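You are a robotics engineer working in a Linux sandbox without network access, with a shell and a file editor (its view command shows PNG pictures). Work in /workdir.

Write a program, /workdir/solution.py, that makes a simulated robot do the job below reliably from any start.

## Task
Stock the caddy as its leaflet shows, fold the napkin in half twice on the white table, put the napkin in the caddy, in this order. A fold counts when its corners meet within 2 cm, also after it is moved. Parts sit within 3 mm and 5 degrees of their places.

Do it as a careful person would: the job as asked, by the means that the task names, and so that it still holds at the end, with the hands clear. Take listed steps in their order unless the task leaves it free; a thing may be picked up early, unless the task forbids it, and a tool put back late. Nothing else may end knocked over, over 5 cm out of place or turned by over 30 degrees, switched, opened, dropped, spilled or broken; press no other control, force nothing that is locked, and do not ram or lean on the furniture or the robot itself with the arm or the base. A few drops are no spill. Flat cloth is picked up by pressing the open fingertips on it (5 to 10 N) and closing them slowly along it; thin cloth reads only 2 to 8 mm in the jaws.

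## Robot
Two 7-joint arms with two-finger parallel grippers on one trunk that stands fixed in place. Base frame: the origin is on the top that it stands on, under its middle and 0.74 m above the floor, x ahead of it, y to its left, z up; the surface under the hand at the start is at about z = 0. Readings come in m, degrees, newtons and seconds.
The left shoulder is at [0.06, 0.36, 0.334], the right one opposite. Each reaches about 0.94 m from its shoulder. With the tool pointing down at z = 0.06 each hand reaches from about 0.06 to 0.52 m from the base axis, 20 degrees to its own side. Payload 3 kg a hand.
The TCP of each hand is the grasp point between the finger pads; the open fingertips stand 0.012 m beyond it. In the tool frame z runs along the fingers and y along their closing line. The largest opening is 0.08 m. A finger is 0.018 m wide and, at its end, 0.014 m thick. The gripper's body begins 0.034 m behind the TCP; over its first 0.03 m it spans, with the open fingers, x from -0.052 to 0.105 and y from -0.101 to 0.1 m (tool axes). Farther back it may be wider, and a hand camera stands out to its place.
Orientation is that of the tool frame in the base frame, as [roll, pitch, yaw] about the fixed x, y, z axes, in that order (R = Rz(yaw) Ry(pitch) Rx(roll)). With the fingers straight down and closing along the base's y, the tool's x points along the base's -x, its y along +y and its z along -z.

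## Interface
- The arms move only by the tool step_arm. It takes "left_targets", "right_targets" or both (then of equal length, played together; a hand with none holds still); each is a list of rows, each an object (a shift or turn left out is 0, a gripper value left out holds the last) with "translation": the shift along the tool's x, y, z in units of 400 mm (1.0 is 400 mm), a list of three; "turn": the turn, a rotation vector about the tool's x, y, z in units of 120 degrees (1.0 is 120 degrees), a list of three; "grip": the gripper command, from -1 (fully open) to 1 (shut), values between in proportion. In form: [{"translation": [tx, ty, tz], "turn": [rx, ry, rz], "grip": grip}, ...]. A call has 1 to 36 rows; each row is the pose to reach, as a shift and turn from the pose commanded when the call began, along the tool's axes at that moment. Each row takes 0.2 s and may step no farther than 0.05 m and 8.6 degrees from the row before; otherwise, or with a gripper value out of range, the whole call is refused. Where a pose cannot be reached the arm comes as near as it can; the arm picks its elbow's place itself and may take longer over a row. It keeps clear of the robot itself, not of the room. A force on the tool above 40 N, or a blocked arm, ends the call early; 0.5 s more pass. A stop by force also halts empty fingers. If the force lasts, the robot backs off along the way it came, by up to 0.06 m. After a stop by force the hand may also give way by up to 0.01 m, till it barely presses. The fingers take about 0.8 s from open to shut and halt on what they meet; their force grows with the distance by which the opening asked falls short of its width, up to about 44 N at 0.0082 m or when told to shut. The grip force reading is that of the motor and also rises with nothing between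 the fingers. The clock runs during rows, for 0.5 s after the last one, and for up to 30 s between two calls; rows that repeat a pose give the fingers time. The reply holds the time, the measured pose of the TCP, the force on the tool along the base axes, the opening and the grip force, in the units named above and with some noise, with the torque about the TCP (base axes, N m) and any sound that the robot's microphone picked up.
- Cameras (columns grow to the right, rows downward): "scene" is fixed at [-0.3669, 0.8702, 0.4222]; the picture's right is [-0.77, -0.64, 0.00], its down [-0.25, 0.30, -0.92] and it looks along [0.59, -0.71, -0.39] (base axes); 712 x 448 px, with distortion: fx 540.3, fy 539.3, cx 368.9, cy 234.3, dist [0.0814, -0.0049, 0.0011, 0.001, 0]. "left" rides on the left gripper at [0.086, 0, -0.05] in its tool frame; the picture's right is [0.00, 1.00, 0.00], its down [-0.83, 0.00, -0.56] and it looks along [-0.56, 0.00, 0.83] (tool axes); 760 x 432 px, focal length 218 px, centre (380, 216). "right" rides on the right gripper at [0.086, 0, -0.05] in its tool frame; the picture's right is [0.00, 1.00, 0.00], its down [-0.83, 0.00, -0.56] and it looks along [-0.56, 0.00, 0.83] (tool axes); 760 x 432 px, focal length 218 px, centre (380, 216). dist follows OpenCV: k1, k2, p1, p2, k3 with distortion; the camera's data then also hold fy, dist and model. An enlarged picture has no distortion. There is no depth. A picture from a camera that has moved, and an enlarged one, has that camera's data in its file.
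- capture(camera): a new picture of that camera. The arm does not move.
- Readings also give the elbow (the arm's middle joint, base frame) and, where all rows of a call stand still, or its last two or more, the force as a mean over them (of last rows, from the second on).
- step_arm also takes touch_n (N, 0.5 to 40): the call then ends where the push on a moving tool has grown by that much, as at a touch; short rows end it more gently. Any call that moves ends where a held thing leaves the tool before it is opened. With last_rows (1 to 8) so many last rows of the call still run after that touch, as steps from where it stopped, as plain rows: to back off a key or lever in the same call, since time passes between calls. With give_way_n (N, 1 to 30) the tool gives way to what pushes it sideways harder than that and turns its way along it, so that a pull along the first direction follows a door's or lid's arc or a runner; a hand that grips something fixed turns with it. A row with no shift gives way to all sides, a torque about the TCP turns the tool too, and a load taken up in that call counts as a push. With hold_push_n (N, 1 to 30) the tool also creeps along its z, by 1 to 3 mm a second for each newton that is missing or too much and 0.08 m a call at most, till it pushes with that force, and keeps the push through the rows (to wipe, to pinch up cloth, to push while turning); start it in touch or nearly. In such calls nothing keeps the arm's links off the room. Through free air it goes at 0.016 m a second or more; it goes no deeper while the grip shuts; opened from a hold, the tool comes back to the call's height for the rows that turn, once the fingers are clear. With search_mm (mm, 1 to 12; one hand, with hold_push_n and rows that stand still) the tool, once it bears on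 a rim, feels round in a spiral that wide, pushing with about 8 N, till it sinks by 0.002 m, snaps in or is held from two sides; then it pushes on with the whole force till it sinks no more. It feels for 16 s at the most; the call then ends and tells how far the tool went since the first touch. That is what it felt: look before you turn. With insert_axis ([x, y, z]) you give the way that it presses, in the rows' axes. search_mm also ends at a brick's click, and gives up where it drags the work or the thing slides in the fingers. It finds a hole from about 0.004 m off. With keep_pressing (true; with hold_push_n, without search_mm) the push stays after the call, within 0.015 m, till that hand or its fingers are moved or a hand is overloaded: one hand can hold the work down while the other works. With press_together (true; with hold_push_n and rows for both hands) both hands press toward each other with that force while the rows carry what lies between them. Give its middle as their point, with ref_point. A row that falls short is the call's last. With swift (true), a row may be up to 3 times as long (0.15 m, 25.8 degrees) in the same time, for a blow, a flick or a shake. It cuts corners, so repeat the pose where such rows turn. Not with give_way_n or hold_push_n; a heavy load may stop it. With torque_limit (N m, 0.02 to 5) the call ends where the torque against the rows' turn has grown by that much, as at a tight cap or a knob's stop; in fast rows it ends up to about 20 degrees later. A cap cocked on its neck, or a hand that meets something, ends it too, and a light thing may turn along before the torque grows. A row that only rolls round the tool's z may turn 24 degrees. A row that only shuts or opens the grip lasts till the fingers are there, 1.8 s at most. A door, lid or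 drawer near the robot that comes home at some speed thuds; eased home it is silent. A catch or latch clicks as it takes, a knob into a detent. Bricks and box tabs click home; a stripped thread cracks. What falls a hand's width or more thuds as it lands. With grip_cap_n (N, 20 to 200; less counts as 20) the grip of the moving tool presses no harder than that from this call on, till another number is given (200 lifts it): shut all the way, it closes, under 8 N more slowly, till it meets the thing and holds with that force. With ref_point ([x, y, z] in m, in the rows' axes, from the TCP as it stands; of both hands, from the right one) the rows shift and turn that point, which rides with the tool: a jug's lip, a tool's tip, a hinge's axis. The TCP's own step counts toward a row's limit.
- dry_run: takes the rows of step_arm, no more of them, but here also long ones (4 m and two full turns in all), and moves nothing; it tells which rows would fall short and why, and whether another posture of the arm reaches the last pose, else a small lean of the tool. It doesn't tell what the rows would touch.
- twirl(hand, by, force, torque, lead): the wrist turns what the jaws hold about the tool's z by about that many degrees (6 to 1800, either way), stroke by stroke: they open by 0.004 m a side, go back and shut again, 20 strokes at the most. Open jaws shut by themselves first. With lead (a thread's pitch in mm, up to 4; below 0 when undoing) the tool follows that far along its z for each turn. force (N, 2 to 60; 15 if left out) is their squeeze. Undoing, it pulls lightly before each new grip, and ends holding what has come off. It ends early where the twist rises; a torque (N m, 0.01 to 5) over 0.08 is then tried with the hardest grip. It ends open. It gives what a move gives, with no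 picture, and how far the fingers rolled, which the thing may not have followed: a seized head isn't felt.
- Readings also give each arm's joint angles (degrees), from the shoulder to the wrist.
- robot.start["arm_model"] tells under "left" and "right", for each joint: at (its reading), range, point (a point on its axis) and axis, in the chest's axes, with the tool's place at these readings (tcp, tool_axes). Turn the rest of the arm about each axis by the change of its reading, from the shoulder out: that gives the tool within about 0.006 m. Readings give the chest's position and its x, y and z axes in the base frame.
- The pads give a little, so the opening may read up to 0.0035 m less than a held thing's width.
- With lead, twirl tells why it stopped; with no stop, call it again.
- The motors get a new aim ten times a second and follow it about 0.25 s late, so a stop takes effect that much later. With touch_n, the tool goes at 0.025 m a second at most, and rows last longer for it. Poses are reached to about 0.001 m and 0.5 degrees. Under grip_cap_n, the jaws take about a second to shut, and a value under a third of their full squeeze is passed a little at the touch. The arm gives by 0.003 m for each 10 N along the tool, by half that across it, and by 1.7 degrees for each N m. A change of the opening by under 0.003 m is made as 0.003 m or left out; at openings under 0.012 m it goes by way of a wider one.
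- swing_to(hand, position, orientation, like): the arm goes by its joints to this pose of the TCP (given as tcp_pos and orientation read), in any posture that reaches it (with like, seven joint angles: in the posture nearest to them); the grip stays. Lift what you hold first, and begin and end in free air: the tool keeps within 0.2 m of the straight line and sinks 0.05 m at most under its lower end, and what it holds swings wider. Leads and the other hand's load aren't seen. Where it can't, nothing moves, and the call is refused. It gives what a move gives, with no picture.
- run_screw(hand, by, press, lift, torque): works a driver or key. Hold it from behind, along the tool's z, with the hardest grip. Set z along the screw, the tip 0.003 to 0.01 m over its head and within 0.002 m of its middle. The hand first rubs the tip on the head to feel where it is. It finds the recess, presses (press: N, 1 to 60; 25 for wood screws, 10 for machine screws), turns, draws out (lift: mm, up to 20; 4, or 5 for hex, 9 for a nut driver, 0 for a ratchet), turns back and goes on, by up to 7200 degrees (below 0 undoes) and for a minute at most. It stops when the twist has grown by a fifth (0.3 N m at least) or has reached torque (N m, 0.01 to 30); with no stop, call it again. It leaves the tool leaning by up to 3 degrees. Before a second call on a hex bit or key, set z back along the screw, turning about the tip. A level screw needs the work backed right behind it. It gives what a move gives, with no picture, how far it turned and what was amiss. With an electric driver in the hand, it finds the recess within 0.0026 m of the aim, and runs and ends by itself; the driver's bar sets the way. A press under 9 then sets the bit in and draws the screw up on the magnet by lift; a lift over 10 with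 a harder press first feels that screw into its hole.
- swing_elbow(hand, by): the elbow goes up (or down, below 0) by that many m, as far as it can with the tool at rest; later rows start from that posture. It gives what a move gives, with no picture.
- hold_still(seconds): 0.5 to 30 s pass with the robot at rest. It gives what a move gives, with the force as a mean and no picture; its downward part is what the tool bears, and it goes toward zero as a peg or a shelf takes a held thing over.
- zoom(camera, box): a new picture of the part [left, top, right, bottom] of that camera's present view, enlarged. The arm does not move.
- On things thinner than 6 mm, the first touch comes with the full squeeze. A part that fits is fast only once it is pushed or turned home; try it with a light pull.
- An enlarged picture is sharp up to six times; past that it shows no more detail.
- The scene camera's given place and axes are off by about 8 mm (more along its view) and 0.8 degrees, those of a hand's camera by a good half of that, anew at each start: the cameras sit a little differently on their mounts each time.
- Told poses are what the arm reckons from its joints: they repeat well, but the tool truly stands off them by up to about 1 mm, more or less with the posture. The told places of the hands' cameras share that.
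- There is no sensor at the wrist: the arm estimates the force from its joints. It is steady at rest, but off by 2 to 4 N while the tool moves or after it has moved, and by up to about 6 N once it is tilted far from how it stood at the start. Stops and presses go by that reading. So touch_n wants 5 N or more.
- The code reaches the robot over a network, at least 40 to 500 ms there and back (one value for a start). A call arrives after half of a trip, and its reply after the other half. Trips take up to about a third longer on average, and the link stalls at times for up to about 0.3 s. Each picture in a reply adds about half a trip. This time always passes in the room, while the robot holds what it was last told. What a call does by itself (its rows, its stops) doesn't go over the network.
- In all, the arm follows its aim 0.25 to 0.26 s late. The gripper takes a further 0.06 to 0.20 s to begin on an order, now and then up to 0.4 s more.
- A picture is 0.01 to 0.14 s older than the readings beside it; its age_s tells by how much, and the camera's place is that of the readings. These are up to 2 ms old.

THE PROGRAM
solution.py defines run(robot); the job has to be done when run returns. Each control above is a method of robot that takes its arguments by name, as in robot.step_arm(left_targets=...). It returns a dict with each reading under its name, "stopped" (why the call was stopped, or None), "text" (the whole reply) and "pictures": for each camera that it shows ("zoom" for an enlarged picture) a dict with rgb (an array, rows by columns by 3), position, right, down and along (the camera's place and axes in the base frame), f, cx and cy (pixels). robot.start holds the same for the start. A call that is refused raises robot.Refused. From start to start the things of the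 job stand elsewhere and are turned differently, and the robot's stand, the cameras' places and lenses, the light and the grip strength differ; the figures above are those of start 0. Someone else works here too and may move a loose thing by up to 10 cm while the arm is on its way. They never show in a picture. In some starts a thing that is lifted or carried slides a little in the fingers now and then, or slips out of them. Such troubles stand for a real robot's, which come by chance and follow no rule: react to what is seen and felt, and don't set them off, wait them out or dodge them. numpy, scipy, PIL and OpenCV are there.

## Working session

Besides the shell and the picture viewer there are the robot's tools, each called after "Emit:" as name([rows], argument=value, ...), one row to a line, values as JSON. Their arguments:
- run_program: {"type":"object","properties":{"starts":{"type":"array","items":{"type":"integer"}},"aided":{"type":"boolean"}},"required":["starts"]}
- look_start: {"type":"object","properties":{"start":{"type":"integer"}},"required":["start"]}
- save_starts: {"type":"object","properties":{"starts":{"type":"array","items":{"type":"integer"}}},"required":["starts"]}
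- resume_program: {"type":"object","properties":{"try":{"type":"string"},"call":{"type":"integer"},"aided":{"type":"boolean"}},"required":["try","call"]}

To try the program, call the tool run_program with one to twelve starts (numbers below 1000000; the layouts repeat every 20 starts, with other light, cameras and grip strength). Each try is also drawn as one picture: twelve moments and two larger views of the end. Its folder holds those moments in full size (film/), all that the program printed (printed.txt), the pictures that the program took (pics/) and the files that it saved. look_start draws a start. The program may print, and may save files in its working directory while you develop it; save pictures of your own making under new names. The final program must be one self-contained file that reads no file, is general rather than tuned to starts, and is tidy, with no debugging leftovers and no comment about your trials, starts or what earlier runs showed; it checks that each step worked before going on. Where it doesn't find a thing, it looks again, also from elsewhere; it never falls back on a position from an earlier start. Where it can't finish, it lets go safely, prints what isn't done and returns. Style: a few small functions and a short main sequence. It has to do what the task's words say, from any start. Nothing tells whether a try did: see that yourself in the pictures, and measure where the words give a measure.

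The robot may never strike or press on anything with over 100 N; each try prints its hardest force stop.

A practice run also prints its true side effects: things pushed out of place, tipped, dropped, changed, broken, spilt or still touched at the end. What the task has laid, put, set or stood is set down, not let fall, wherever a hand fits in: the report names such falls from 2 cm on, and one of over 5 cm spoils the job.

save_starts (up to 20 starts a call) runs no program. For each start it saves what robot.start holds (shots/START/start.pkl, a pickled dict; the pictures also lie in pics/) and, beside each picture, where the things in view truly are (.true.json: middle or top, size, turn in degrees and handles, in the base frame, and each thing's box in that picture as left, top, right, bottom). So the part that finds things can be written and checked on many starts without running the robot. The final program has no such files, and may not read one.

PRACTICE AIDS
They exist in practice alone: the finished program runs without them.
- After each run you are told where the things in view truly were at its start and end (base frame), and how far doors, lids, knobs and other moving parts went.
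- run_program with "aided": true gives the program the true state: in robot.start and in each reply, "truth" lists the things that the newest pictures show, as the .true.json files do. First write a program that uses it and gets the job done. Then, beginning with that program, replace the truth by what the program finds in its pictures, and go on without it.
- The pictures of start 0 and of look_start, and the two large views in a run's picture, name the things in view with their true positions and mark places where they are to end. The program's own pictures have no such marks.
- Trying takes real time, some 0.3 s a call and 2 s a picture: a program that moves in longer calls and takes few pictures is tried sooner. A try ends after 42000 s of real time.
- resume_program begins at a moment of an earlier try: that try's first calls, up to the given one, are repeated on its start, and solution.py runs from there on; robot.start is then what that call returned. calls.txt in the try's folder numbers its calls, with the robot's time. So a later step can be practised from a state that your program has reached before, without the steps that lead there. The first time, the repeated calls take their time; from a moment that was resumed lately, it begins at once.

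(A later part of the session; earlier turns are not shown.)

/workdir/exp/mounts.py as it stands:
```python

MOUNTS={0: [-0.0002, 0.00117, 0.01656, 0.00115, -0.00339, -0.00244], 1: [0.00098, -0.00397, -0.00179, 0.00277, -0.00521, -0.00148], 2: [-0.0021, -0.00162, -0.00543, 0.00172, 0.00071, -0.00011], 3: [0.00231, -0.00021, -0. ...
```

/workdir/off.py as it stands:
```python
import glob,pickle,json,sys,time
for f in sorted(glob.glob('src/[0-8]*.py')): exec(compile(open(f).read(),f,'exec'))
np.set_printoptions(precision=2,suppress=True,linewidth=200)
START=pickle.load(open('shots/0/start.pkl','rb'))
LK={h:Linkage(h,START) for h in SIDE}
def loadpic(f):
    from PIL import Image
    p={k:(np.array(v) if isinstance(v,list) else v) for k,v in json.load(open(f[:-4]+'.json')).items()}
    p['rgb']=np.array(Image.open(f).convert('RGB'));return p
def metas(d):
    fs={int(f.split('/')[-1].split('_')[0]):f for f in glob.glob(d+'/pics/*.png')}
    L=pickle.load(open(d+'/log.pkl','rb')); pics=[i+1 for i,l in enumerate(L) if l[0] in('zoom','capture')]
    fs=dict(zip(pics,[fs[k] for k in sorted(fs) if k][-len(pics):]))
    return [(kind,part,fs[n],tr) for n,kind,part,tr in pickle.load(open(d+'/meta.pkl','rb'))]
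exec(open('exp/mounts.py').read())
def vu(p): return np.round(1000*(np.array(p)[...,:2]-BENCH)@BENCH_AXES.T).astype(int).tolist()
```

```bash
cd /workdir && cat src/50_clothsight.py; cat exp/v.py; cat build.sh ev.sh rs.sh
```

```text
# ---------------------------------------------------------------- seeing the napkin

CLOTH, CHECKS = 0.33, 0.029
Edge = namedtuple("Edge", "spot inward merit")


class Napkin:
    """The checked cloth as it lies in a chart. Its outline runs anticlockwise."""

    def __init__(self, chart):
        red, yellow, _ = np.moveaxis(chart.shades, 2, 0)
        self.chart, dye = chart, red - 0.6 * np.maximum(yellow, 0)
        patches, count = ndimage.label(closed(opened(dye > 0.09, 1), 10))
        checks = ndimage.sum_labels(dye > 0.5, patches, np.arange(count + 1))
        if checks[1:].max(initial=0) < 1000:
            raise Trouble("the napkin is not in sight")
        self.mask = ndimage.binary_fill_holes(patches == 1 + checks[1:].argmax())
        self.outline = chart.outline(self.mask)
        self.spots, self.shade = chart.grid[self.mask], chart.logs[self.mask][:, 1]
        self.area, self.middle = len(self.spots) * chart.step ** 2, self.spots.mean(0)

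    def nearest(self, spots):
        return self.outline[length(self.outline - spots[..., None, :]).argmin(-1)]

    def weave(self, spot, bearing):
        """How clearly the checks near a spot run along and across the bearing, as they do along a hem."""
        near = length(self.spots - spot) < 0.045
        spots, shade = self.spots[near][::3], self.shade[near][::3]
        bearings = bearing + np.arange(-9, 10, 3)
        waves = [np.exp(2j * np.pi / CHECKS * spots @ towards(bearings + side).T) for side in (0, 90)]
        return np.abs((shade - shade.mean()) @ waves).min(0).max() / (len(shade) * shade.std())

    def tips(self):
        """The outline's sharp points. The merit is high at the cloth's own corners."""
        around = towards(np.arange(0, 360, 5)) * np.array([0.02, 0.028, 0.036])[:, None, None]
        covered = self.chart.read(self.mask, self.outline[:, None, None] + around)
        angles = 360 * covered.mean((1, 2))
        tips = []
        for index in np.argsort(angles)[:np.sum(angles < 150)]:
            spot, inward = self.outline[index], heading(around[covered[index]].sum(0))
            if all(length(spot - tip.spot) > 0.03 for tip in tips):
                tips.append(Edge(spot, inward, self.weave(spot, inward + 45) - abs(angles[index] - 88) / 150))
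        return tips

    def edges(self):
        """Spots all along the outline. The merit is high at hems and low at folds."""
        chords = np.roll(self.outline, -30, 0) - np.roll(self.outline, 30, 0)
        return [Edge(spot, heading(chord) + 90, self.weave(spot, heading(chord)))
                for spot, chord in zip(self.outline[::8], chords[::8])]

    def sides(self):
        """Both ends of each straight stretch of the outline, the longest first."""
        ends = cv2.approxPolyDP(np.float32(self.outline), 0.025, True)[:, 0].astype(float)
        return sorted(zip(ends, np.roll(ends, -1, 0)), key=lambda side: -length(side[1] - side[0]))

    def bears(self, grasp):
        """Whether both fingertips would stand on cloth."""
        pads = np.array(list(product((-0.007, 0.007), (-0.029, -0.02, 0.02, 0.029))))
        return self.chart.read(self.mask, grasp.spot + pads @ towards(grasp.yaw + np.array([0, 90]))).all()

    def frame(self, bearing):
        """The corners where four lines along its edges meet, anticlockwise from the near right one."""
        middle, size, angle = cv2.minAreaRect(np.float32(self.outline))
        shares = (self.outline - middle) @ towards(np.array([angle, angle + 90])).T / size
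        sectors = angle + heading(shares.T)
        lines = []
        for outward in wrapped(angle, bearing, 90) + np.array([180, 270, 0, 90]):
            edge = np.float32(1000 * self.outline[np.abs(wrapped(sectors - outward)) < 40])
            way, through = cv2.fitLine(edge, cv2.DIST_HUBER, 0, 0, 0).reshape(2, 2) / 1000
            lines.append(np.cross(at(through, 1), at(way, 0)))
        corners = np.cross(lines, np.roll(lines, -1, 0))
        return corners[:, :2] / corners[:, 2:]
def cz(a,tag):
    t=truth(a,'napkin')[0]; c=np.array(t['own_corners']); print(tag,vu(c),np.round(1000*c[:,2]).astype(int),t['top_z'],a.gap('left'),a.gap('right'),a.now['time_s'],(a.now['stopped'] or '')[:60])
def ruck(arms, grasp, strokes):
    arms.swing("left", grasp.height(0.13))
    arms.move("left", grasp.height(0.045), gap=WIDEST)
    for narrow in strokes:
        arms.move("left", grasp.height(SKIM))
        arms.grip(["left"], [WIDEST] * 4 + [*np.linspace(WIDEST, narrow, 11)], hold_push_n=8)
        cz(arms,'stroke')
        arms.grip(["left"], [narrow, narrow, WIDEST], rises=[0.008, 0.011, 0.012])
        cz(arms,'open')

def main(a):
    global CAP,DRY
    CAP=1000; DRY=True; a.mount=np.array(MOUNTS[1]); arms=a
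    KIND[0]='fold1'; n=see_napkin(a); corners_=shape(n,(0.14,0.182),(0.29,0.36),0.03); cz(a,'start')
    bearing = heading(corners_[2:].sum(0) - corners_[:2].sum(0)) - 90
    along, left = towards(bearing + np.array([0, 90]))
    hem = Pose(*(corners_[1:3].mean(0) - 0.02 * along), 0.021, bearing, 33)
    crease = Pose(*(hem.spot - 0.124 * along), 0.019, bearing)
    mid=Pose(*(hem.spot-0.07*along),0,bearing)
    a.move('right',crease.shifted(0.03*along-0.24*left,0.17),gap=0.06)
    ruck(a,mid,(0.046,0.042))
    a.move('left',mid.height(0.06),hem.height(0.06),gap=0.06); shot(a,'over','left')
    over = crease.shifted(-0.012 * along, 0.055)
    a.move('right',over.shifted(-0.08*left,0.015),over)
    a.travel({'left':[hem],'right':[crease]},speed=0.08); shot(a,'down','left'); cz(a,'down')
    a.grip(SIDE,[*np.linspace(0.054,0.013,7),0],rises=np.linspace(0,0.001,8)); cz(a,'shut'); shut(a,SIDE); shot(a,'both','left'); shot(a,'both')
    ends = {"left": Pose(*bench(0.07, -0.115), 0.025, AHEAD, 33), "right": Pose(*bench(-0.054, -0.115), 0.022, AHEAD)}
    lift(arms, {hand: end.shifted(0.12 * left, HANG + 0.03) for hand, end in ends.items()})
    shot(arms,'hang2'); cz(a,'hang')
    lay_halves(arms, ends, AHEAD - 90)
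    KIND[0]='fold2'; n=see_napkin(a); gaps(corners(a),'2'); cz(a,'end'); shape(n,(0.13,0.2),(0.13,0.2),0.03)
#!/bin/bash
cat src/[0-8]*.py exp/dev.py "$@" > solution.py && python3 -m py_compile solution.py && date
#!/bin/bash
for d in runs/$1*; do echo -n "== ${d#*start} "; grep -E -v "^[. ]*$|^   T |real|${NO:-XXXX}" $d/printed.txt | sed -E "s/ +/ /g; s/[{}']//g; s/ pinch //; s/left/L/; s/right/R/; s/, /,/g; s/True/T/g; s/False/F/g; s/\(run,[0-9]+\),//; s/TROUBLE the/!/; s/ fingers did not catch the cloth/ miss/; s/ hand cannot pinch the napkin where it lies/ reach/; s/; the commanded.*//" | cut -c1-200 | tr '\n' ';' | cut -c1-${X:-700}; echo; done
#!/bin/bash
date; for d in runs/$1*; do echo $d; grep -E -v "^[. ]*$|^   T " $d/printed.txt | cut -c1-250; done; rm -f view/m.jpg; python3 -c "
from show import *
show(sorted(glob.glob('runs/$1*')),${2:-0.62})"
```

```bash
cd /workdir && cat src/40_stock.py; cat exp/dev.py; cat exp/cl.py; cat exp/e20.py
```

```text
# ---------------------------------------------------------------- stocking

OVER_PARTS = 0.16


def hand_points(gap):
    """Points that fill the fingers, the gripper's body, its camera and the wrist, in the tool's axes."""
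    boxes = [((-0.009, 0.009), (gap / 2, gap / 2 + 0.014), (-0.01, 0.012)),
             ((-0.01, 0.01), (gap / 2, gap / 2 + 0.03), (-0.034, -0.015)),
             ((-0.03, 0.03), (0, 0.101), (-0.1, -0.034)),
             ((-0.055, -0.03), (0, 0.016), (-0.08, -0.045)),
             ((0.075, 0.11), (0, 0.016), (-0.08, -0.045)),
             ((0.03, 0.11), (0, 0.016), (-0.1, -0.07)),
             ((-0.05, 0.05), (0, 0.05), (-0.28, -0.27))]
    half = np.array([point for box in boxes
                     for point in product(*(np.linspace(*span, int(np.ptp(span) / 0.012) + 2) for span in box))])
    return np.vstack([half, half * (1, -1, 1)])


def clearance(pose, hand, caddy, standing):
    """The hand's room from the caddy and the parts. On the outer side it has to keep close over the caddy."""
    points = pose.place + pose.turn.apply(hand)
    spots, heights = points[:, :2], points[:, 2]
    frame = np.max([caddy.beyond(spots), -caddy.beyond(spots, TRAY_SIZE, TRAY_MIDDLE), heights - CADDY_TOP], 0)
    room = [frame.min(), spots[:, 1].min() - caddy.corners[:, 1].min() + 0.045]
    for part, foot in standing.items():
        away, over = length(spots - foot[:2]), heights - foot[2]
        room += [np.maximum(away - part.radius, over - 0.65 * part.height).min(),
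                 np.maximum(away - max(part.mark.radii) - 0.002, over - part.height).min()]
    return min(room)


def carrying_route(part, pick, put, standing):
    """From the grasp to above the place, no higher than it takes to pass over what stands near the way."""
    way = np.linspace(pick.spot, put.spot, 20)
    level = max(pick.z + 0.06, put.z + 0.045)
    for other, foot in standing.items():
        near = length(way - foot[:2]).min() < other.radius + part.radius + 0.015
        level = max(level, foot[2] + other.height + (part.grip_height + 0.015 if near else 0.005))
    bend = pick.shifted(0.15 * (put.spot - pick.spot)) if pick.tilt else pick
    lookout = put.z + (0.075 if part.seat == TRAY_FLOOR else 0.1)
    return [pick.shifted(up=0.025), bend.height(level), put.height(max(level, lookout))]


def plan_transfer(links, part, source, caddy, standing):
    """The roomiest and most upright way of holding the hand in which the arm can make the whole transfer."""
    hand = hand_points(part.grip_width + 0.014)
    options = []
    for tilt in (0, 5, 15, 25, 32):
        ends = [{yaw: links.unwound(Pose(*foot, yaw, tilt).shifted(up=part.grip_height)) for yaw in range(0, 360, 5)}
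                for foot in (source, caddy.seat(part))]
        rooms = [{yaw: clearance(pose, hand, caddy, standing) for yaw, pose in end.items()} for end in ends]
        for yaw, spin in product(ends[0], range(-150, 181, 30)):
            pick, put = ends[0][yaw], ends[1][(yaw + spin) % 360]
            room = min(rooms[0][yaw], rooms[1][(yaw + spin) % 360], 0.01)
            strain = sum(abs(pose.yaw - heading(pose.spot - links.shoulder)) for pose in (pick, put))
            if room > 0:
                options.append((tilt + abs(spin) + strain / 20 - 3000 * room, pick, put))
    hopeless = set()
    for _, pick, put in sorted(options):
        if pick not in hopeless:
            route = [pick, *carrying_route(part, pick, put, standing), put]
            if links.follows(links.easy_posture(put), between([route[::-1]])[0], 2.5):
                return pick, put
            hopeless.add(pick)
    raise Trouble(f"there is no safe way to move the {part.name}")


def sighted(arms, mark, foot):
    """How far off its expected place a thing under the hand stands."""
    view = look(arms, foot[:2], 0.045, foot[2] + mark.height)
    found, score = pinpoint(view, mark, foot, 0.005)
    print('     sighted',np.round(1000*(found-foot)[:2],1),'%.2f/%.2f'%(score,pinpoint(view, mark, foot, 0.025)[1])) #DEBUG
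    if score < max(0.17, 0.65 * pinpoint(view, mark, foot, 0.025)[1]):
        raise Trouble("something is not where it should stand")
    return (found - foot)[:2]


def holds(arms, part):
    return abs(arms.gap("right") - part.grip_width + 0.001) < 0.004


def take(arms, part, foot, pick, route):
    halfway = route[-1].shifted((pick.spot - route[-1].spot) / 2)
    arms.move("right", arms.pose("right").height(OVER_PARTS), halfway.height(OVER_PARTS), route[1],
              gap=part.grip_width + 0.014)
    pick = pick.shifted(sighted(arms, part.mark, foot))
    arms.settle("right", pick.height(foot[2] + part.height + 0.022))
    if arms.move("right", pick, speed=0.025, touch_n=8)["stopped"] and arms.pose("right").z > pick.z + 0.003:
        raise Trouble(f"the fingers met something beside the {part.name}")
    arms.settle("right", pick)
    arms.grip(["right"], [0])
    if not holds(arms, part):
        raise Trouble(f"the {part.name} is not between the fingers")
    arms.move("right", *route[:2], route[2])


def lower_into_place(arms, part, put):
    """Lowers the part by touch. Where it meets a rim, it is lifted off and tried close by."""
    depth = (CADDY_TOP if part.seat == TRAY_FLOOR else TRAY_FLOOR + PARTS[part.hole].height) - part.seat
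    ways = towards(put.yaw + np.array([0, 180, 90, 270, 45, 225, 135, 315]))
    for offset in [(0, 0), *(0.002 * ways[:4]), *(0.004 * ways)]:
        over = put.shifted(offset, depth + 0.01)
        arms.settle("right", arms.pose("right").height(over.z), over, speed=0.1)
        arms.move("right", put.shifted(offset, -0.005), speed=0.015, touch_n=6)
        print('     lowered',np.round(1000*np.array(offset),1),round(1000*(arms.pose('right').z-put.z),1)) #DEBUG
        if not holds(arms, part):
            raise Trouble(f"the {part.name} slipped out")
        if arms.pose("right").z < put.z + 0.55 * depth:
            return
    raise Trouble(f"the {part.name} does not go into its place")


def place(arms, part, caddy, placed, put):
    if not holds(arms, part):
        raise Trouble(f"the {part.name} slipped out")
    offset = sighted(arms, *caddy.uppermost(part.hole, placed))
    lower_into_place(arms, part, put.shifted(offset))
    if part.name.endswith("cap"):
        reply = arms.grip(["right"], [0] * 8, hold_push_n=28, insert_axis=put.turn.inv().apply(-UP).tolist())
        if "snap" not in reply["text"] and arms.pose("right").z > put.z + 0.0005:
            raise Trouble(f"the {part.name} did not click")
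    arms.grip(["right"], [part.grip_width + 0.012])
    arms.move("right", arms.pose("right").shifted(up=0.07))
    sighted(arms, part.mark, caddy.seat(part) + at(offset, 0))


def stock_caddy(arms):
    caddy, feet = survey(arms, [], PARTS)
    for count, part in enumerate(PARTS):
        placed, waiting = PARTS[:count], PARTS[count + 1:]
        in_hand = False
        for tries_left in range(3, -1, -1):
            print(part.name,arms.now['time_s']) #DEBUG
            try:
                if in_hand:
                    put = put.shifted(caddy.seat(part)[:2] - put.spot)
                    arms.move("right", put.height(arms.pose("right").z))
                else:
                    twin = min((other for other in feet if other.mark == part.mark and other not in placed),
                               key=lambda other: length(feet[other] - caddy.seat(part)))
                    feet[part], feet[twin] = feet[twin], feet[part]
                    standing = {other: feet[other] for other in waiting}
                    standing |= {other: caddy.seat(other) for other in placed if other.hole != part.hole}
                    pick, put = plan_transfer(arms.links["right"], part, feet[part], caddy, standing)
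                    take(arms, part, feet[part], pick, carrying_route(part, pick, put, standing))
                place(arms, part, caddy, placed, put)
                break
            except Trouble as trouble:
                if not tries_left:
                    raise
                in_hand = holds(arms, part)
                arms.move("right", arms.pose("right").height(0.2))
                caddy, feet = survey(arms, placed, waiting if in_hand else [part, *waiting])
    return caddy

import time, pickle
from itertools import combinations
np.set_printoptions(precision=4, suppress=True, linewidth=200)
LOG=[]
_call=Arms.call
STD=('time_s','left_','right_','chest','left j','right j')
def _dbg(self,name,**kw):
    if self.now['time_s']>CAP: raise RuntimeError('cap')
    r=_call(self,name,**kw)
    LOG.append((name,kw,{k:v for k,v in self.now.items() if k not in('pictures','arm_model')}))
    if name in('step_arm','hold_still','swing_to','swing_elbow') and VERB:
        hs=[h for h in SIDE if h+'_targets' in kw or kw.get('hand')==h] or SIDE
        extra=' | '.join(l for l in r['text'].split('\n') if not l.startswith(STD))
        opt={k:v for k,v in kw.items() if 'targets' not in k and k not in('position','orientation','like','hand','insert_axis')}
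        print(f"#{len(LOG)} t={r['time_s']}",*[f"{h[0]} {self.pose(h).place} {np.round(self.pose(h)[3:]).astype(int)} F{r[h+'_ft_force']} g{self.gap(h)}/{r[h+'_grasp_force']}" for h in hs],opt or '',extra[:170])
    return r
Arms.call=_dbg
VERB=False
Trouble.__init__=lambda s,m:(print('TROUBLE',m),Exception.__init__(s,m))[1]
CAP=200
def dump():
    pickle.dump(LOG,open('log.pkl','wb'))
def truth(arms,name):
    return [t for t in arms.now.get('truth',[]) if t['name']==name]
def run(robot):
    t=time.time()
    try: main(Arms(robot))
    except Exception as e:
        import traceback; print('EXC',repr(e),[(f.name,f.lineno) for f in traceback.extract_tb(e.__traceback__)])
    finally:
        dump(); print('real',time.time()-t, time.strftime('%H:%M:%S')); print('.\n'*3+' '*2500)
KEYS= [(0.5487, -0.1106, 0.3148), (0.5551, -0.0698, 0.2702), (0.5526, -0.0891, 0.3403), (0.5119, -0.0772, 0.2455), (0.6273, -0.0347, 0.3399), (0.5533, -0.0859, 0.2898), (0.4854, -0.0008, 0.3099), (0.5508, -0.1007, 0.2924), (0.5492, -0.1087, 0.2578), (0.5919, -0.1164, 0.2392), (0.5491, -0.1075, 0.2732), (0.5564, -0.0925, 0.2858), (0.4851, -0.0014, 0.3195), (0.5563, -0.06, 0.2754), (0.567, -0.0413, 0.3465), (0.4853, -0.0061, 0.2427), (0.523, -0.022, 0.3162), (0.5816, -0.1031, 0.344), (0.5497, -0.1054, 0.3307), (0.55, -0.1029, 0.328)]
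def which(a):
    d=np.linalg.norm(np.array(KEYS)-a.pose('left').place,axis=1)
    return int(d.argmin()) if d.min()<0.002 else None
META=[]
def note(a,kind,part=None):
    META.append((len(LOG),kind,part,a.now.get('truth'))); pickle.dump(META,open('meta.pkl','wb'))

def P(*v): return np.array(v,float)
def nap(a):
    t=truth(a,'napkin')
    if t:
        c=np.array(t[0]['own_corners'])
        print('   napkin',t[0]['own_corners'],t[0]['lies_open'],t[0]['top_z'])
        return c

def P(*v): return np.array(v,float)
def vu(p): return np.round(1000*(np.array(p)[...,:2]-BENCH)@BENCH_AXES.T).astype(int).tolist()
def nap(a,tag=''):
    t=truth(a,'napkin')
    if t:
        c=np.array(t[0]['own_corners'])
        print('   T',tag,vu(c),'z',np.round(c[:,2]*1000).astype(int),'open',t[0]['lies_open'],'top',t[0]['top_z'])
        return c
def gaps(c,tag=''):
    if c is not None: print('   GAPS',tag,{f'{i}{j}':int(1000*length(c[i]-c[j])) for i,j in combinations(range(4),2) if length(c[i]-c[j])<0.12})
_look=look
KIND=['survey']
def look(a,*x):
    v=_look(a,*x); note(a,KIND[0])
    if KIND[0]!='survey': nap(a,KIND[0])
    return v
def shot(a,tag,cam='right',box=None):
    a.call('zoom',camera=cam,box=box) if box else a.call('capture',camera=cam)
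    note(a,tag); return nap(a,tag)
def corners(a):
    t=truth(a,'napkin'); return np.array(t[0]['own_corners']) if t else None
def draglay(a,h,d,drop,run,z1=0.02):
    p=a.pose(h)
    return [p.height(drop+0.03).shifted(-0.02*d),p.height(drop+0.03).shifted((run-drop-0.05)*d),p.height(drop-0.02).shifted((run-drop+0.02)*d),p.height(0.035).shifted((run-0.025)*d),p.height(z1).shifted(run*d)]
def begin(a):
    s=which(a); a.mount=np.array(MOUNTS[s]); a.swing('left',ASIDE['left']); return s
def skew(n,q):
    from scipy.optimize import minimize
    b=heading(q[1]+q[2]-q[0]-q[3]); k=(n.spots-q[0])@towards(b)>0.05; d,s=n.spots[k][::3],n.shade[k][::3]; s=s-s.mean()
    r=[minimize(lambda x:-abs(s@np.exp(2j*np.pi*1000/x[0]*(d@towards(x[1])))),[29.5,c],method='Nelder-Mead',options=dict(xatol=0.02,fatol=1,initial_simplex=[[29.5,c],[29,c],[29.5,c+1]])).x for c in (b,b+90)]
    return 'skew %.1f'%(r[1][1]-r[0][1]-90)
def main(a):
    global CAP,GIVE_UP,DRY
    s=which(a); DRY=s in CLOTH_ONLY; CAP=400 if DRY else 640
    if DRY: a.mount=np.array(MOUNTS[s]); caddy=Caddy(0.357,-0.52,0)
    a.swing('left',ASIDE['left'])
    if not DRY: caddy=stock_caddy(a); a.move('right',a.pose('right').height(0.22),gap=WIDEST); print('MOUNT',a.mount.round(5).tolist(),caddy)
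    GIVE_UP=CAP-130
    for _ in range(3):
      try:
        KIND[0]='spread'; q=spread(a); print('   FLAT',skew(LAST[0],q))
        fold_first(a,q); KIND[0]='fold1'; n=see_napkin(a); gaps(corners(a),'1')
        q=shape(n,(0.14,0.182),(0.29,0.36),0.03)
        if q is None: continue
        fold_second(a,q); KIND[0]='fold2'; n=see_napkin(a); gaps(corners(a),'2')
        q=shape(n,(0.13,0.2),(0.13,0.2),0.03)
        if q is None or DRY: GIVE_UP=CAP; continue
        stow(a,q,caddy); KIND[0]='carry'
        a.move('right',Pose(0.42,-0.5,0.25,0,30)); look(a,caddy.spot(),0.2,0.01)
        return gaps(corners(a),'3')
      except Trouble: let_go(a)
LAST=[0]; _see=see_napkin
def see_napkin(a): LAST[0]=_see(a); return LAST[0]
CLOTH_ONLY=(1,5,9)
```

```bash
cd /workdir && cat src/20_sight.py src/30_parts.py; cat lg.py
```

```text
# ---------------------------------------------------------------- sight

EYE = np.array([0.086, 0.0, -0.05])
EYE_AXES = np.array([[0.0, 1.0, 0.0], [-0.827, 0.0, -0.562], [-0.562, 0.0, 0.827]])
FOCAL, FRAME = 218, np.array([760, 432])


class View:
    """A hand camera's picture. The mount is the camera's shift and turn from its told pose, in its own axes."""

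    def __init__(self, picture, mount):
        self.rgb = np.asarray(picture["rgb"], np.float32)
        self.white = np.median(self.rgb[self.rgb[..., 2] >= np.percentile(self.rgb[..., 2], 85)], 0)
        self.told = np.array(picture["position"]), np.array([picture[key] for key in ("right", "down", "along")])
        self.focal, self.centre = picture["f"], np.array([picture["cx"], picture["cy"]])
        self.remount(mount)

    def remount(self, mount):
        place, axes = self.told
        self.place = place + mount[:3] @ axes
        self.axes = Rotation.from_rotvec(mount[3:]).as_matrix() @ axes

    def pixels(self, points):
        seen = (points - self.place) @ self.axes.T
        return seen[..., :2] / np.maximum(seen[..., 2:], 1e-3) * self.focal + self.centre

    def spots(self, pixels, z):
        """Where the rays through these pixels meet a level plane."""
        rays = (pixels - self.centre) / self.focal @ self.axes[:2] + self.axes[2]
        return self.place[:2] + rays[..., :2] * ((z - self.place[2]) / rays[..., 2])[..., None]


class Chart:
    """A level plane of a view redrawn from straight above, rows along x and columns along y."""

    def __init__(self, view, middle, reach, z, step=0.001):
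        self.origin, self.step = np.asarray(middle) - reach, step
        count = int(2 * reach / step) + 1
        self.grid = self.origin + step * np.dstack(np.indices((count, count)))
        pixels = view.pixels(np.dstack([self.grid, np.full((count, count), z)]))
        self.rgb = cv2.remap(view.rgb, pixels.astype(np.float32), None, cv2.INTER_LINEAR)
        self.logs = np.log((cv2.GaussianBlur(self.rgb, (0, 0), 1) + 6) / (view.white + 6))

    @property
    def shades(self):
        """Red over green, green over blue and brightness, as logarithms that are zero for white."""
        return np.dstack([-np.diff(self.logs), self.logs[..., 1]])

    def outline(self, mask):
        contours, _ = cv2.findContours(mask.astype(np.uint8), cv2.RETR_EXTERNAL, cv2.CHAIN_APPROX_NONE)
        return self.origin + self.step * max(contours, key=cv2.contourArea)[:, 0, ::-1]

    def read(self, layer, spots):
        cells = np.clip(np.round((spots - self.origin) / self.step).astype(int), 0, len(layer) - 1)
        return layer[cells[..., 0], cells[..., 1]]


def disc(radius):
    return cv2.getStructuringElement(cv2.MORPH_ELLIPSE, (2 * radius + 1,) * 2)


def opened(mask, radius):
    return cv2.morphologyEx(mask.astype(np.uint8), cv2.MORPH_OPEN, disc(radius))


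def closed(mask, radius):
    return cv2.morphologyEx(mask.astype(np.uint8), cv2.MORPH_CLOSE, disc(radius))


def look(arms, middle, reach, z):
    """The right hand's picture of a level disc, enlarged as far as that allows."""
    pose = arms.pose("right")
    rim = np.array([at(middle + reach * way, z) for way in towards(np.arange(0, 360, 15))])
    seen = (pose.turn.inv().apply(rim - pose.place) - EYE) @ EYE_AXES.T
    pixels = np.clip(seen[:, :2] / np.maximum(seen[:, 2:], 0.01) * FOCAL + FRAME / 2, 0, FRAME).round()
    reply = arms.call("zoom", camera="right", box=[int(edge) for edge in (*pixels.min(0), *pixels.max(0))])
    return View(reply["pictures"]["zoom"], arms.mount)


# ---------------------------------------------------------------- the caddy and its parts

CADDY_SIZE, CADDY_TOP = np.array([0.304, 0.24]), 0.022
TRAY_SIZE, TRAY_MIDDLE, TRAY_FLOOR = np.array([0.228, 0.228]), np.array([-0.029, 0.0]), 0.006
HOLES = np.array([(0.12, 0.0864), (0.12, 0.0288), (0.12, -0.0288), (0.12, -0.0864)])

# A mark is what a thing is known by: level circles at a height above its foot, and the shade at their centre.
Mark = namedtuple("Mark", "height radii shade")
HOLE_MARKS = [Mark(0.016, (radius, radius + 0.0016), None) for radius in (0.0182, 0.0182, 0.0202, 0.0232)]
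WHITE, GREY, BLACK = (0, 0, -0.4), (0.22, 0.5, -1.6), (0.15, 0.15, -2.2)
RED, AMBER, YELLOW = (1.08, 0.7, -1.8), (0.61, 1.45, -1.8), (0.29, 1.6, -0.9)

# In the leaflet's order. The seat is the height of the foot once the part is in its place.
Part = namedtuple("Part", "name radius height grip_height grip_width hole seat mark")
PARTS = [
    Part("salt shaker", 0.0175, 0.068, 0.046, 0.035, 0, TRAY_FLOOR, Mark(0.068, (0.0115, 0.0132), WHITE)),
    Part("pepper shaker", 0.0175, 0.068, 0.046, 0.035, 1, TRAY_FLOOR, Mark(0.068, (0.0115, 0.0132), GREY)),
    Part("sauce bottle", 0.0195, 0.115, 0.106, 0.017, 2, TRAY_FLOOR, Mark(0.115, (0.007, 0.0085), RED)),
    Part("honey pot", 0.0225, 0.05, 0.048, 0.045, 3, TRAY_FLOOR, Mark(0.05, (0.0185, 0.0227), AMBER)),
    Part("honey pot lid", 0.0225, 0.029, 0.028, 0.016, 3, 0.05, Mark(0.01, (0.0227,), YELLOW)),
    Part("salt cap", 0.017, 0.015, 0.016, 0.034, 0, 0.064, Mark(0.0135, (0.017,), WHITE)),
    Part("pepper cap", 0.017, 0.015, 0.016, 0.034, 1, 0.064, Mark(0.0135, (0.017,), WHITE)),
    Part("sauce cap", 0.012, 0.018, 0.016, 0.024, 2, 0.106, Mark(0.018, (0.0115,), BLACK)),
]


class Caddy(namedtuple("Caddy", "x y angle")):
    """Its own first axis points from the tray to the row of holes."""

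    @property
    def axes(self):
        return towards(np.array([self.angle, self.angle + 90]))

    @property
    def corners(self):
        return self.spot(np.array([(1, 1), (1, -1), (-1, -1), (-1, 1)]) * CADDY_SIZE / 2)

    def spot(self, own=(0.0, 0.0)):
        return self[:2] + np.asarray(own) @ self.axes

    def beyond(self, spots, size=CADDY_SIZE, middle=(0.0, 0.0)):
        return (np.abs((spots - self.spot(middle)) @ self.axes.T) - size / 2).max(-1)

    def seat(self, part):
        return at(self.spot(HOLES[part.hole]), part.seat)

    def uppermost(self, hole, placed):
        """The mark and the foot of whatever shows on top at a hole."""
        stack = [(part.mark, self.seat(part)) for part in placed if part.hole == hole]
        return stack[-1] if stack else (HOLE_MARKS[hole], at(self.spot(HOLES[hole]), TRAY_FLOOR))
from off import *
def lg(d,t0,t1):
    L=pickle.load(open(d+'/log.pkl','rb'))
    for i,(n,kw,now) in enumerate(L):
        if t0<=now['time_s']<=t1:
            hs=[h for h in SIDE if h+'_targets' in kw or kw.get('hand')==h]
            s=''
            for h in hs:
                lean,tilt,yaw=(Rotation.from_euler('xyz',now[h+'_orientation'],degrees=True)*FLIP).as_euler('xyz',degrees=True)
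                s+=f" {h[0]} {vu(now[h+'_tcp_pos'])} z{1000*now[h+'_tcp_pos'][2]:.1f} Fz{now[h+'_ft_force'][2]:.0f} g{1000*now[h+'_finger_gap']:.1f}/{now[h+'_grasp_force']}"
            t=[t for t in now.get('truth',[]) if t['name']=='napkin']
            if t: c=np.array(t[0]['own_corners']); s+=f" | {vu(c)} {np.round(1000*c[:,2]).astype(int)} {t[0]['top_z']}".replace(', ',',')
            print(i+1,now['time_s'],n[:5],s,{k:v for k,v in kw.items() if k in('hold_push_n','touch_n')} or '',(now['stopped'] or '')[:60] if n=='step_arm' else '')
```

```bash
cd /workdir && cat off.py | head -20; python3 - <<'EOF'
import pickle,glob,numpy as np
rows=[]
for d in sorted(glob.glob('runs/0[34]*')):
    try: L=pickle.load(open(d+'/log.pkl','rb'))
    except Exception: continue
    if int(d[5:8])<33: continue
    for i,(n,kw,now) in enumerate(L):
        if n!='step_arm' or i==0 or 'hold_push_n' in kw: continue
        for h in('left','right'):
            r=kw.get(h+'_targets')
            if r and r[-1].get('grip')==1 and now[h+'_finger_gap']<0.0135:
                dt=now['time_s']-L[i-1][2]['time_s']
                nxt=[(round(1000*l[2][h+'_finger_gap'],1),round(l[2][h+'_grasp_force'])) for l in L[i-1:i+4]]
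                rows.append((d[5:],i+1,h[0],len(r),round(dt,1),nxt,(now['stopped'] or '')[:25]))
ok=[r for r in rows if r[5][1][1]>=25]
print(len(rows),len(ok),np.percentile([r[4] for r in ok],[10,50,90]),np.percentile([r[5][1][0] for r in ok],[0,10,25,50,75,90]),np.percentile([r[5][1][1] for r in ok],[0,10,50,90]))
for r in rows:
    if r[5][1][1]<25: print(*r)
EOF
```

```text
import glob,pickle,json,sys,time
for f in sorted(glob.glob('src/[0-8]*.py')): exec(compile(open(f).read(),f,'exec'))
np.set_printoptions(precision=2,suppress=True,linewidth=200)
START=pickle.load(open('shots/0/start.pkl','rb'))
LK={h:Linkage(h,START) for h in SIDE}
def loadpic(f):
    from PIL import Image
    p={k:(np.array(v) if isinstance(v,list) else v) for k,v in json.load(open(f[:-4]+'.json')).items()}
    p['rgb']=np.array(Image.open(f).convert('RGB'));return p
def metas(d):
    fs={int(f.split('/')[-1].split('_')[0]):f for f in glob.glob(d+'/pics/*.png')}
    L=pickle.load(open(d+'/log.pkl','rb')); pics=[i+1 for i,l in enumerate(L) if l[0] in('zoom','capture')]
    fs=dict(zip(pics,[fs[k] for k in sorted(fs) if k][-len(pics):]))
    return [(kind,part,fs[n],tr) for n,kind,part,tr in pickle.load(open(d+'/meta.pkl','rb'))]
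exec(open('exp/mounts.py').read())
def vu(p): return np.round(1000*(np.array(p)[...,:2]-BENCH)@BENCH_AXES.T).astype(int).tolist()
190 128 [1.8 2.  2.6] [0.   1.47 1.9  2.   2.2  2.4 ] [25. 25. 39. 44.]
034_start1 9 l 4 2.0 [(12.0, 1), (2.1, 24), (2.1, 24), (40.2, 0), (40.2, 0)] 
034_start1 22 l 4 2.1 [(14.1, 4), (3.0, 8), (2.4, 7), (40.2, 0), (40.2, 0)] 
034_start12 157 l 4 2.1 [(13.4, 8), (8.5, 15), (4.8, 25), (39.8, 0), (39.8, 0)] 
034_start14 184 l 4 0.9 [(13.2, 4), (12.4, 2), (12.0, 0), (39.8, 0), (39.8, 0)] stopped in row 2 (left ha
034_start5 22 l 4 1.6 [(12.1, 11), (10.1, 2), (12.1, 0), (40.1, 0), (40.1, 0)] stopped in row 2 (left ha
034_start8 22 l 4 6.5 [(12.3, 1), (5.9, 8), (5.9, 7), (39.9, 0), (39.9, 0)] 
035_start1 9 l 4 2.1 [(12.6, 1), (2.1, 24), (2.1, 23), (2.1, 24), (2.1, 24)] 
035_start1 19 r 4 2.1 [(12.3, 3), (2.7, 24), (39.6, 0), (39.9, 0), (39.9, 0)] 
035_start1 28 r 4 2.0 [(12.3, 2), (1.8, 24), (1.8, 24), (1.8, 25), (1.8, 24)] 
035_start4 65 r 6 3.3 [(48.9, 0), (0.0, 23), (0.0, 23)] 
035_start5 89 r 6 7.1 [(49.0, 0), (5.0, 4), (5.0, 4), (1.6, 40), (1.6, 40)] 
037_start4 23 l 4 0.9 [(13.2, 3), (12.6, 1), (12.6, 1), (12.6, 0), (12.6, 0)] stopped in row 2 (left ha
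038_start1 9 l 4 2.0 [(12.3, 1), (2.1, 24), (2.1, 24), (2.1, 24), (2.1, 24)] 
038_start1 19 r 4 1.8 [(14.1, 4), (3.0, 23), (40.2, 0), (40.2, 0), (40.2, 0)] 
038_start1 28 r 4 1.9 [(12.9, 3), (2.1, 24), (2.1, 24), (2.1, 24), (2.1, 24)] 
038_start1 42 l 4 2.1 [(11.7, 0), (2.1, 24), (2.1, 24), (2.1, 25), (2.1, 24)] 
038_start1 42 r 4 2.1 [(11.1, 1), (2.4, 18), (2.4, 17), (2.4, 18), (2.4, 18)] 
038_start1 56 l 4 2.0 [(12.6, 0), (2.1, 24), (2.1, 24), (2.1, 24), (2.1, 24)] 
038_start1 56 r 4 2.0 [(12.6, 1), (2.1, 24), (2.1, 24), (2.1, 24), (2.1, 23)] 
038_start1 70 l 4 2.0 [(12.6, 1), (2.1, 24), (2.1, 24), (2.1, 24), (2.1, 24)] 
038_start1 70 r 4 2.0 [(12.3, 0), (2.1, 24), (2.1, 24), (2.1, 24), (2.1, 24)] 
038_start1 84 r 4 6.4 [(11.4, 1), (4.8, 5), (30.0, 0), (48.9, 0), (48.9, 0)] 
038_start1 91 l 4 6.5 [(12.6, 3), (4.5, 2), (4.5, 2), (4.5, 2), (4.5, 2)] 
038_start1 95 r 6 2.9 [(48.9, 0), (2.1, 22), (2.1, 22), (1.8, 22), (1.8, 22)] 
038_start1 114 l 4 2.0 [(11.7, 1), (2.4, 24), (2.4, 24), (2.4, 24), (2.4, 24)] 
038_start1 131 l 4 2.0 [(12.0, 0), (2.1, 24), (2.1, 24), (2.1, 24), (2.1, 24)] 
038_start1 141 r 4 1.9 [(11.4, 1), (2.4, 24), (2.4, 24), (2.4, 24), (2.1, 24)] 
038_start1 155 l 4 2.0 [(12.0, 1), (2.1, 24), (2.1, 24), (2.1, 23), (2.1, 24)] 
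038_start1 165 r 4 2.0 [(12.0, 1), (2.4, 24), (2.4, 24), (2.4, 24), (2.4, 24)] 
038_start12 156 r 4 2.2 [(12.9, 1), (2.0, 22), (2.0, 22), (2.0, 22), (2.0, 22)] 
038_start12 170 l 4 1.9 [(12.1, 1), (2.0, 24), (2.0, 25), (2.0, 25), (2.0, 25)] 
038_start12 184 l 4 2.1 [(11.9, 2), (2.0, 24), (2.0, 25), (2.0, 25), (2.0, 25)] 
038_start12 184 r 4 2.1 [(12.8, 1), (2.0, 24), (2.0, 23), (2.0, 24), (2.0, 23)] 
038_start12 300 r 4 6.5 [(12.6, 1), (5.4, 3), (39.4, 0), (39.4, 0), (39.4, 0)] 
038_start5 91 l 4 6.7 [(12.1, 2), (3.1, 6), (3.1, 7), (3.1, 6), (3.1, 6)] 
039_start10 9 l 4 2.1 [(12.3, 2), (0.0, 21)] 
039_start11 9 l 4 2.1 [(12.8, 1), (2.4, 21), (2.4, 21), (2.4, 21), (2.4, 21)] 
039_start7 9 l 4 2.2 [(11.4, 0), (2.3, 22), (2.3, 22), (2.3, 22), (2.3, 22)] 
039_start8 9 l 4 1.2 [(12.9, 13), (11.2, 0), (2.4, 6), (2.4, 6), (2.4, 7)] stopped in row 1 (left ha
039_start8 10 l 1 5.7 [(11.2, 0), (2.4, 6), (2.4, 6), (2.4, 7), (2.4, 6)] 
040_start1 9 l 4 1.9 [(12.0, 1), (1.8, 24), (1.8, 24), (1.8, 24), (1.8, 24)] 
040_start1 19 r 4 2.7 [(12.0, 1), (2.1, 24), (2.1, 24), (2.1, 24), (2.1, 24)] 
040_start1 38 l 3 2.2 [(13.5, 9), (12.3, 23), (12.3, 23), (12.3, 23), (12.3, 23)] 
040_start1 50 l 3 1.6 [(12.3, 2), (2.1, 24), (2.1, 23), (2.1, 23), (2.1, 24)] 
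040_start2 54 l 3 2.0 [(13.0, 1), (0.0, 19), (0.0, 19), (0.0, 19), (0.0, 20)] 
040_start2 64 l 3 2.3 [(13.0, 1), (0.0, 20), (0.0, 20), (0.0, 20), (0.0, 19)] 
040_start2 74 l 3 1.9 [(13.3, 1), (0.0, 18), (0.0, 18), (0.0, 18), (0.0, 18)] 
040_start2 84 l 3 1.8 [(14.0, 2), (1.8, 24), (1.8, 25), (1.8, 25), (1.8, 25)] 
040_start2 104 l 3 1.8 [(13.7, 2), (0.0, 20), (0.0, 20), (0.0, 20), (0.0, 20)] 
040_start2 114 l 3 1.7 [(13.3, 0), (0.0, 18), (0.0, 19), (0.0, 19), (0.0, 19)] 
040_start3 19 r 4 6.8 [(13.8, 15), (3.0, 17), (3.0, 17), (3.0, 17), (3.0, 17)] 
040_start4 51 l 3 1.2 [(13.2, 4), (12.6, 1), (4.2, 3), (2.1, 39), (2.1, 39)] stopped in row 2 (left ha
040_start4 52 l 1 5.6 [(12.6, 1), (4.2, 3), (2.1, 39), (2.1, 39), (2.3, 39)] 
040_start5 34 l 3 6.3 [(11.5, 2), (0.7, 1), (0.5, 0), (0.5, 0), (0.5, 0)] 
040_start5 74 l 3 6.2 [(11.0, 1), (1.4, 0), (0.0, 31), (0.0, 31), (0.0, 31)] 
040_start5 84 l 3 6.1 [(11.3, 1), (2.2, 6), (2.2, 6), (2.2, 6), (2.2, 6)] 
040_start5 94 l 3 6.2 [(13.3, 6), (8.1, 19), (1.8, 40), (1.8, 40), (1.8, 40)] 
040_start5 104 l 3 6.1 [(10.8, 0), (3.2, 6), (3.2, 7), (3.2, 7), (3.2, 6)] 
041_start1 19 l 8 13.2 [(60.0, 0), (12.6, 22), (12.6, 22), (12.6, 22), (12.6, 22)] 
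041_start1 19 r 8 13.2 [(60.0, 0), (12.3, 23), (12.3, 23), (12.3, 23), (12.3, 23)] 
042_start1 17 l 8 12.8 [(60.0, 0), (3.6, 9), (3.6, 9), (3.6, 9), (3.6, 9)] 
042_start1 17 r 8 12.8 [(60.0, 0), (9.0, 22), (9.0, 22), (9.0, 22), (4.2, 24)] 
```

```bash
cd /workdir && python3 - <<'EOF'
import pickle,glob,numpy as np
for d,i0,h in(('035_start5',89,'right'),('040_start4',52,'left'),('040_start5',74,'left'),('040_start5',84,'left'),('040_start5',94,'left'),('038_start1',91,'left'),('042_start1',17,'right'),('039_start8',10,'left')):
    L=pickle.load(open('runs/'+d+'/log.pkl','rb'))
    print(d)
    for i in range(i0-1,min(len(L),i0+3)):
        n,kw,now=L[i]; r=kw.get(h+'_targets') or []
        print('  ',i+1,n,round(now['time_s']-L[i-1][2]['time_s'],1),len(r),[round(40*(1-x['grip']),1) for x in r if 'grip' in x],now[h+'_finger_gap'],now[h+'_grasp_force'],' | '.join(l for l in now['text'].split('\n') if not l.startswith(('time_s','left_','right_','chest')))[:200])
EOF
```

```text
035_start5
   89 step_arm 7.1 6 [40.0, 32.0, 24.0, 16.0, 8.0, 0.0] 0.005 4.2 right joints allow a turn about the tool's z of: [180.0, -250.0]
   90 capture 0.0 0 [] 0.005 4.2 taken
   91 step_arm 2.3 7 [] 0.0016 40.4 left joints allow a turn about the tool's z of: [270.0, -60.0] | right joints allow a turn about the tool's z of: [170.0, -250.0]
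   92 capture 0.0 0 [] 0.0016 40.4 taken
040_start4
   52 step_arm 5.6 1 [0.0] 0.0042 3.3 left joints allow a turn about the tool's z of: [330.0, -20.0]
   53 step_arm 1.3 1 [] 0.0021 39.2 left joints allow a turn about the tool's z of: [330.0, -20.0]
   54 capture 0.0 0 [] 0.0021 39.2 taken
   55 step_arm 0.9 1 [] 0.0023 39.2 left joints allow a turn about the tool's z of: [330.0, -20.0]
040_start5
   74 step_arm 6.2 3 [12.5, 12.5, 0.0] 0.0014 0.1 left joints allow a turn about the tool's z of: [340.0, -60.0]
   75 step_arm 1.4 1 [] 0.0 31.3 left joints allow a turn about the tool's z of: [340.0, -60.0]
   76 capture 0.0 0 [] 0.0 31.3 taken
   77 step_arm 1.1 1 [] 0.0 30.9 left joints allow a turn about the tool's z of: [340.0, -60.0]
040_start5
   84 step_arm 6.1 3 [12.5, 12.5, 0.0] 0.0022 6.4 left joints allow a turn about the tool's z of: [320.0, -70.0]
   85 step_arm 0.9 1 [] 0.0022 6.4 left joints allow a turn about the tool's z of: [320.0, -70.0]
   86 capture 0.0 0 [] 0.0022 6.4 taken
   87 step_arm 1.1 1 [] 0.0022 6.3 left joints allow a turn about the tool's z of: [320.0, -70.0]
040_start5
   94 step_arm 6.2 3 [13.3, 13.3, 0.0] 0.0081 18.6 left joints allow a turn about the tool's z of: [340.0, -60.0]
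   95 step_arm 1.3 1 [] 0.0018 39.7 left joints allow a turn about the tool's z of: [340.0, -60.0]
   96 capture 0.0 0 [] 0.0018 39.7 taken
   97 step_arm 1.2 1 [] 0.0018 40.2 left joints allow a turn about the tool's z of: [340.0, -60.0]
038_start1
   91 step_arm 6.5 4 [12.6, 12.6, 6.3, 0.0] 0.0045 2.3 left joints allow a turn about the tool's z of: [320.0, -80.0]
   92 capture 0.0 0 [] 0.0045 2.3 taken
   93 step_arm 3.5 0 [] 0.0045 2.3 right joints allow a turn about the tool's z of: [180.0, -250.0]
   94 step_arm 1.0 0 [] 0.0045 2.5 right joints allow a turn about the tool's z of: [180.0, -260.0]
042_start1
   17 step_arm 12.8 8 [54.0, 47.2, 40.3, 33.5, 26.7, 19.8, 13.0, 0.0] 0.009 22.1 left joints allow a turn about the tool's z of: [320.0, -70.0] | right joints allow a turn about the tool's z of: [180.0, -250.0]
   18 capture 0.0 0 [] 0.009 22.1 taken
   19 capture 0.0 0 [] 0.009 22.1 taken
   20 step_arm 2.7 8 [] 0.0042 24.1 left joints allow a turn about the tool's z of: [330.0, -60.0] | right joints allow a turn about the tool's z of: [170.0, -250.0]
039_start8
   10 step_arm 5.7 1 [0.0] 0.0024 6.4 left joints allow a turn about the tool's z of: [180.0, -210.0]
   11 step_arm 6.1 26 [] 0.0024 6.5 left joints allow a turn about the tool's z of: [330.0, -10.0]
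   12 step_arm 2.5 9 [] 0.0024 6.9 left joints allow a turn about the tool's z of: [330.0, -10.0]
   13 step_arm 5.4 23 [] 0.0024 6.5 left joints allow a turn about the tool's z of: [300.0, -30.0]
```

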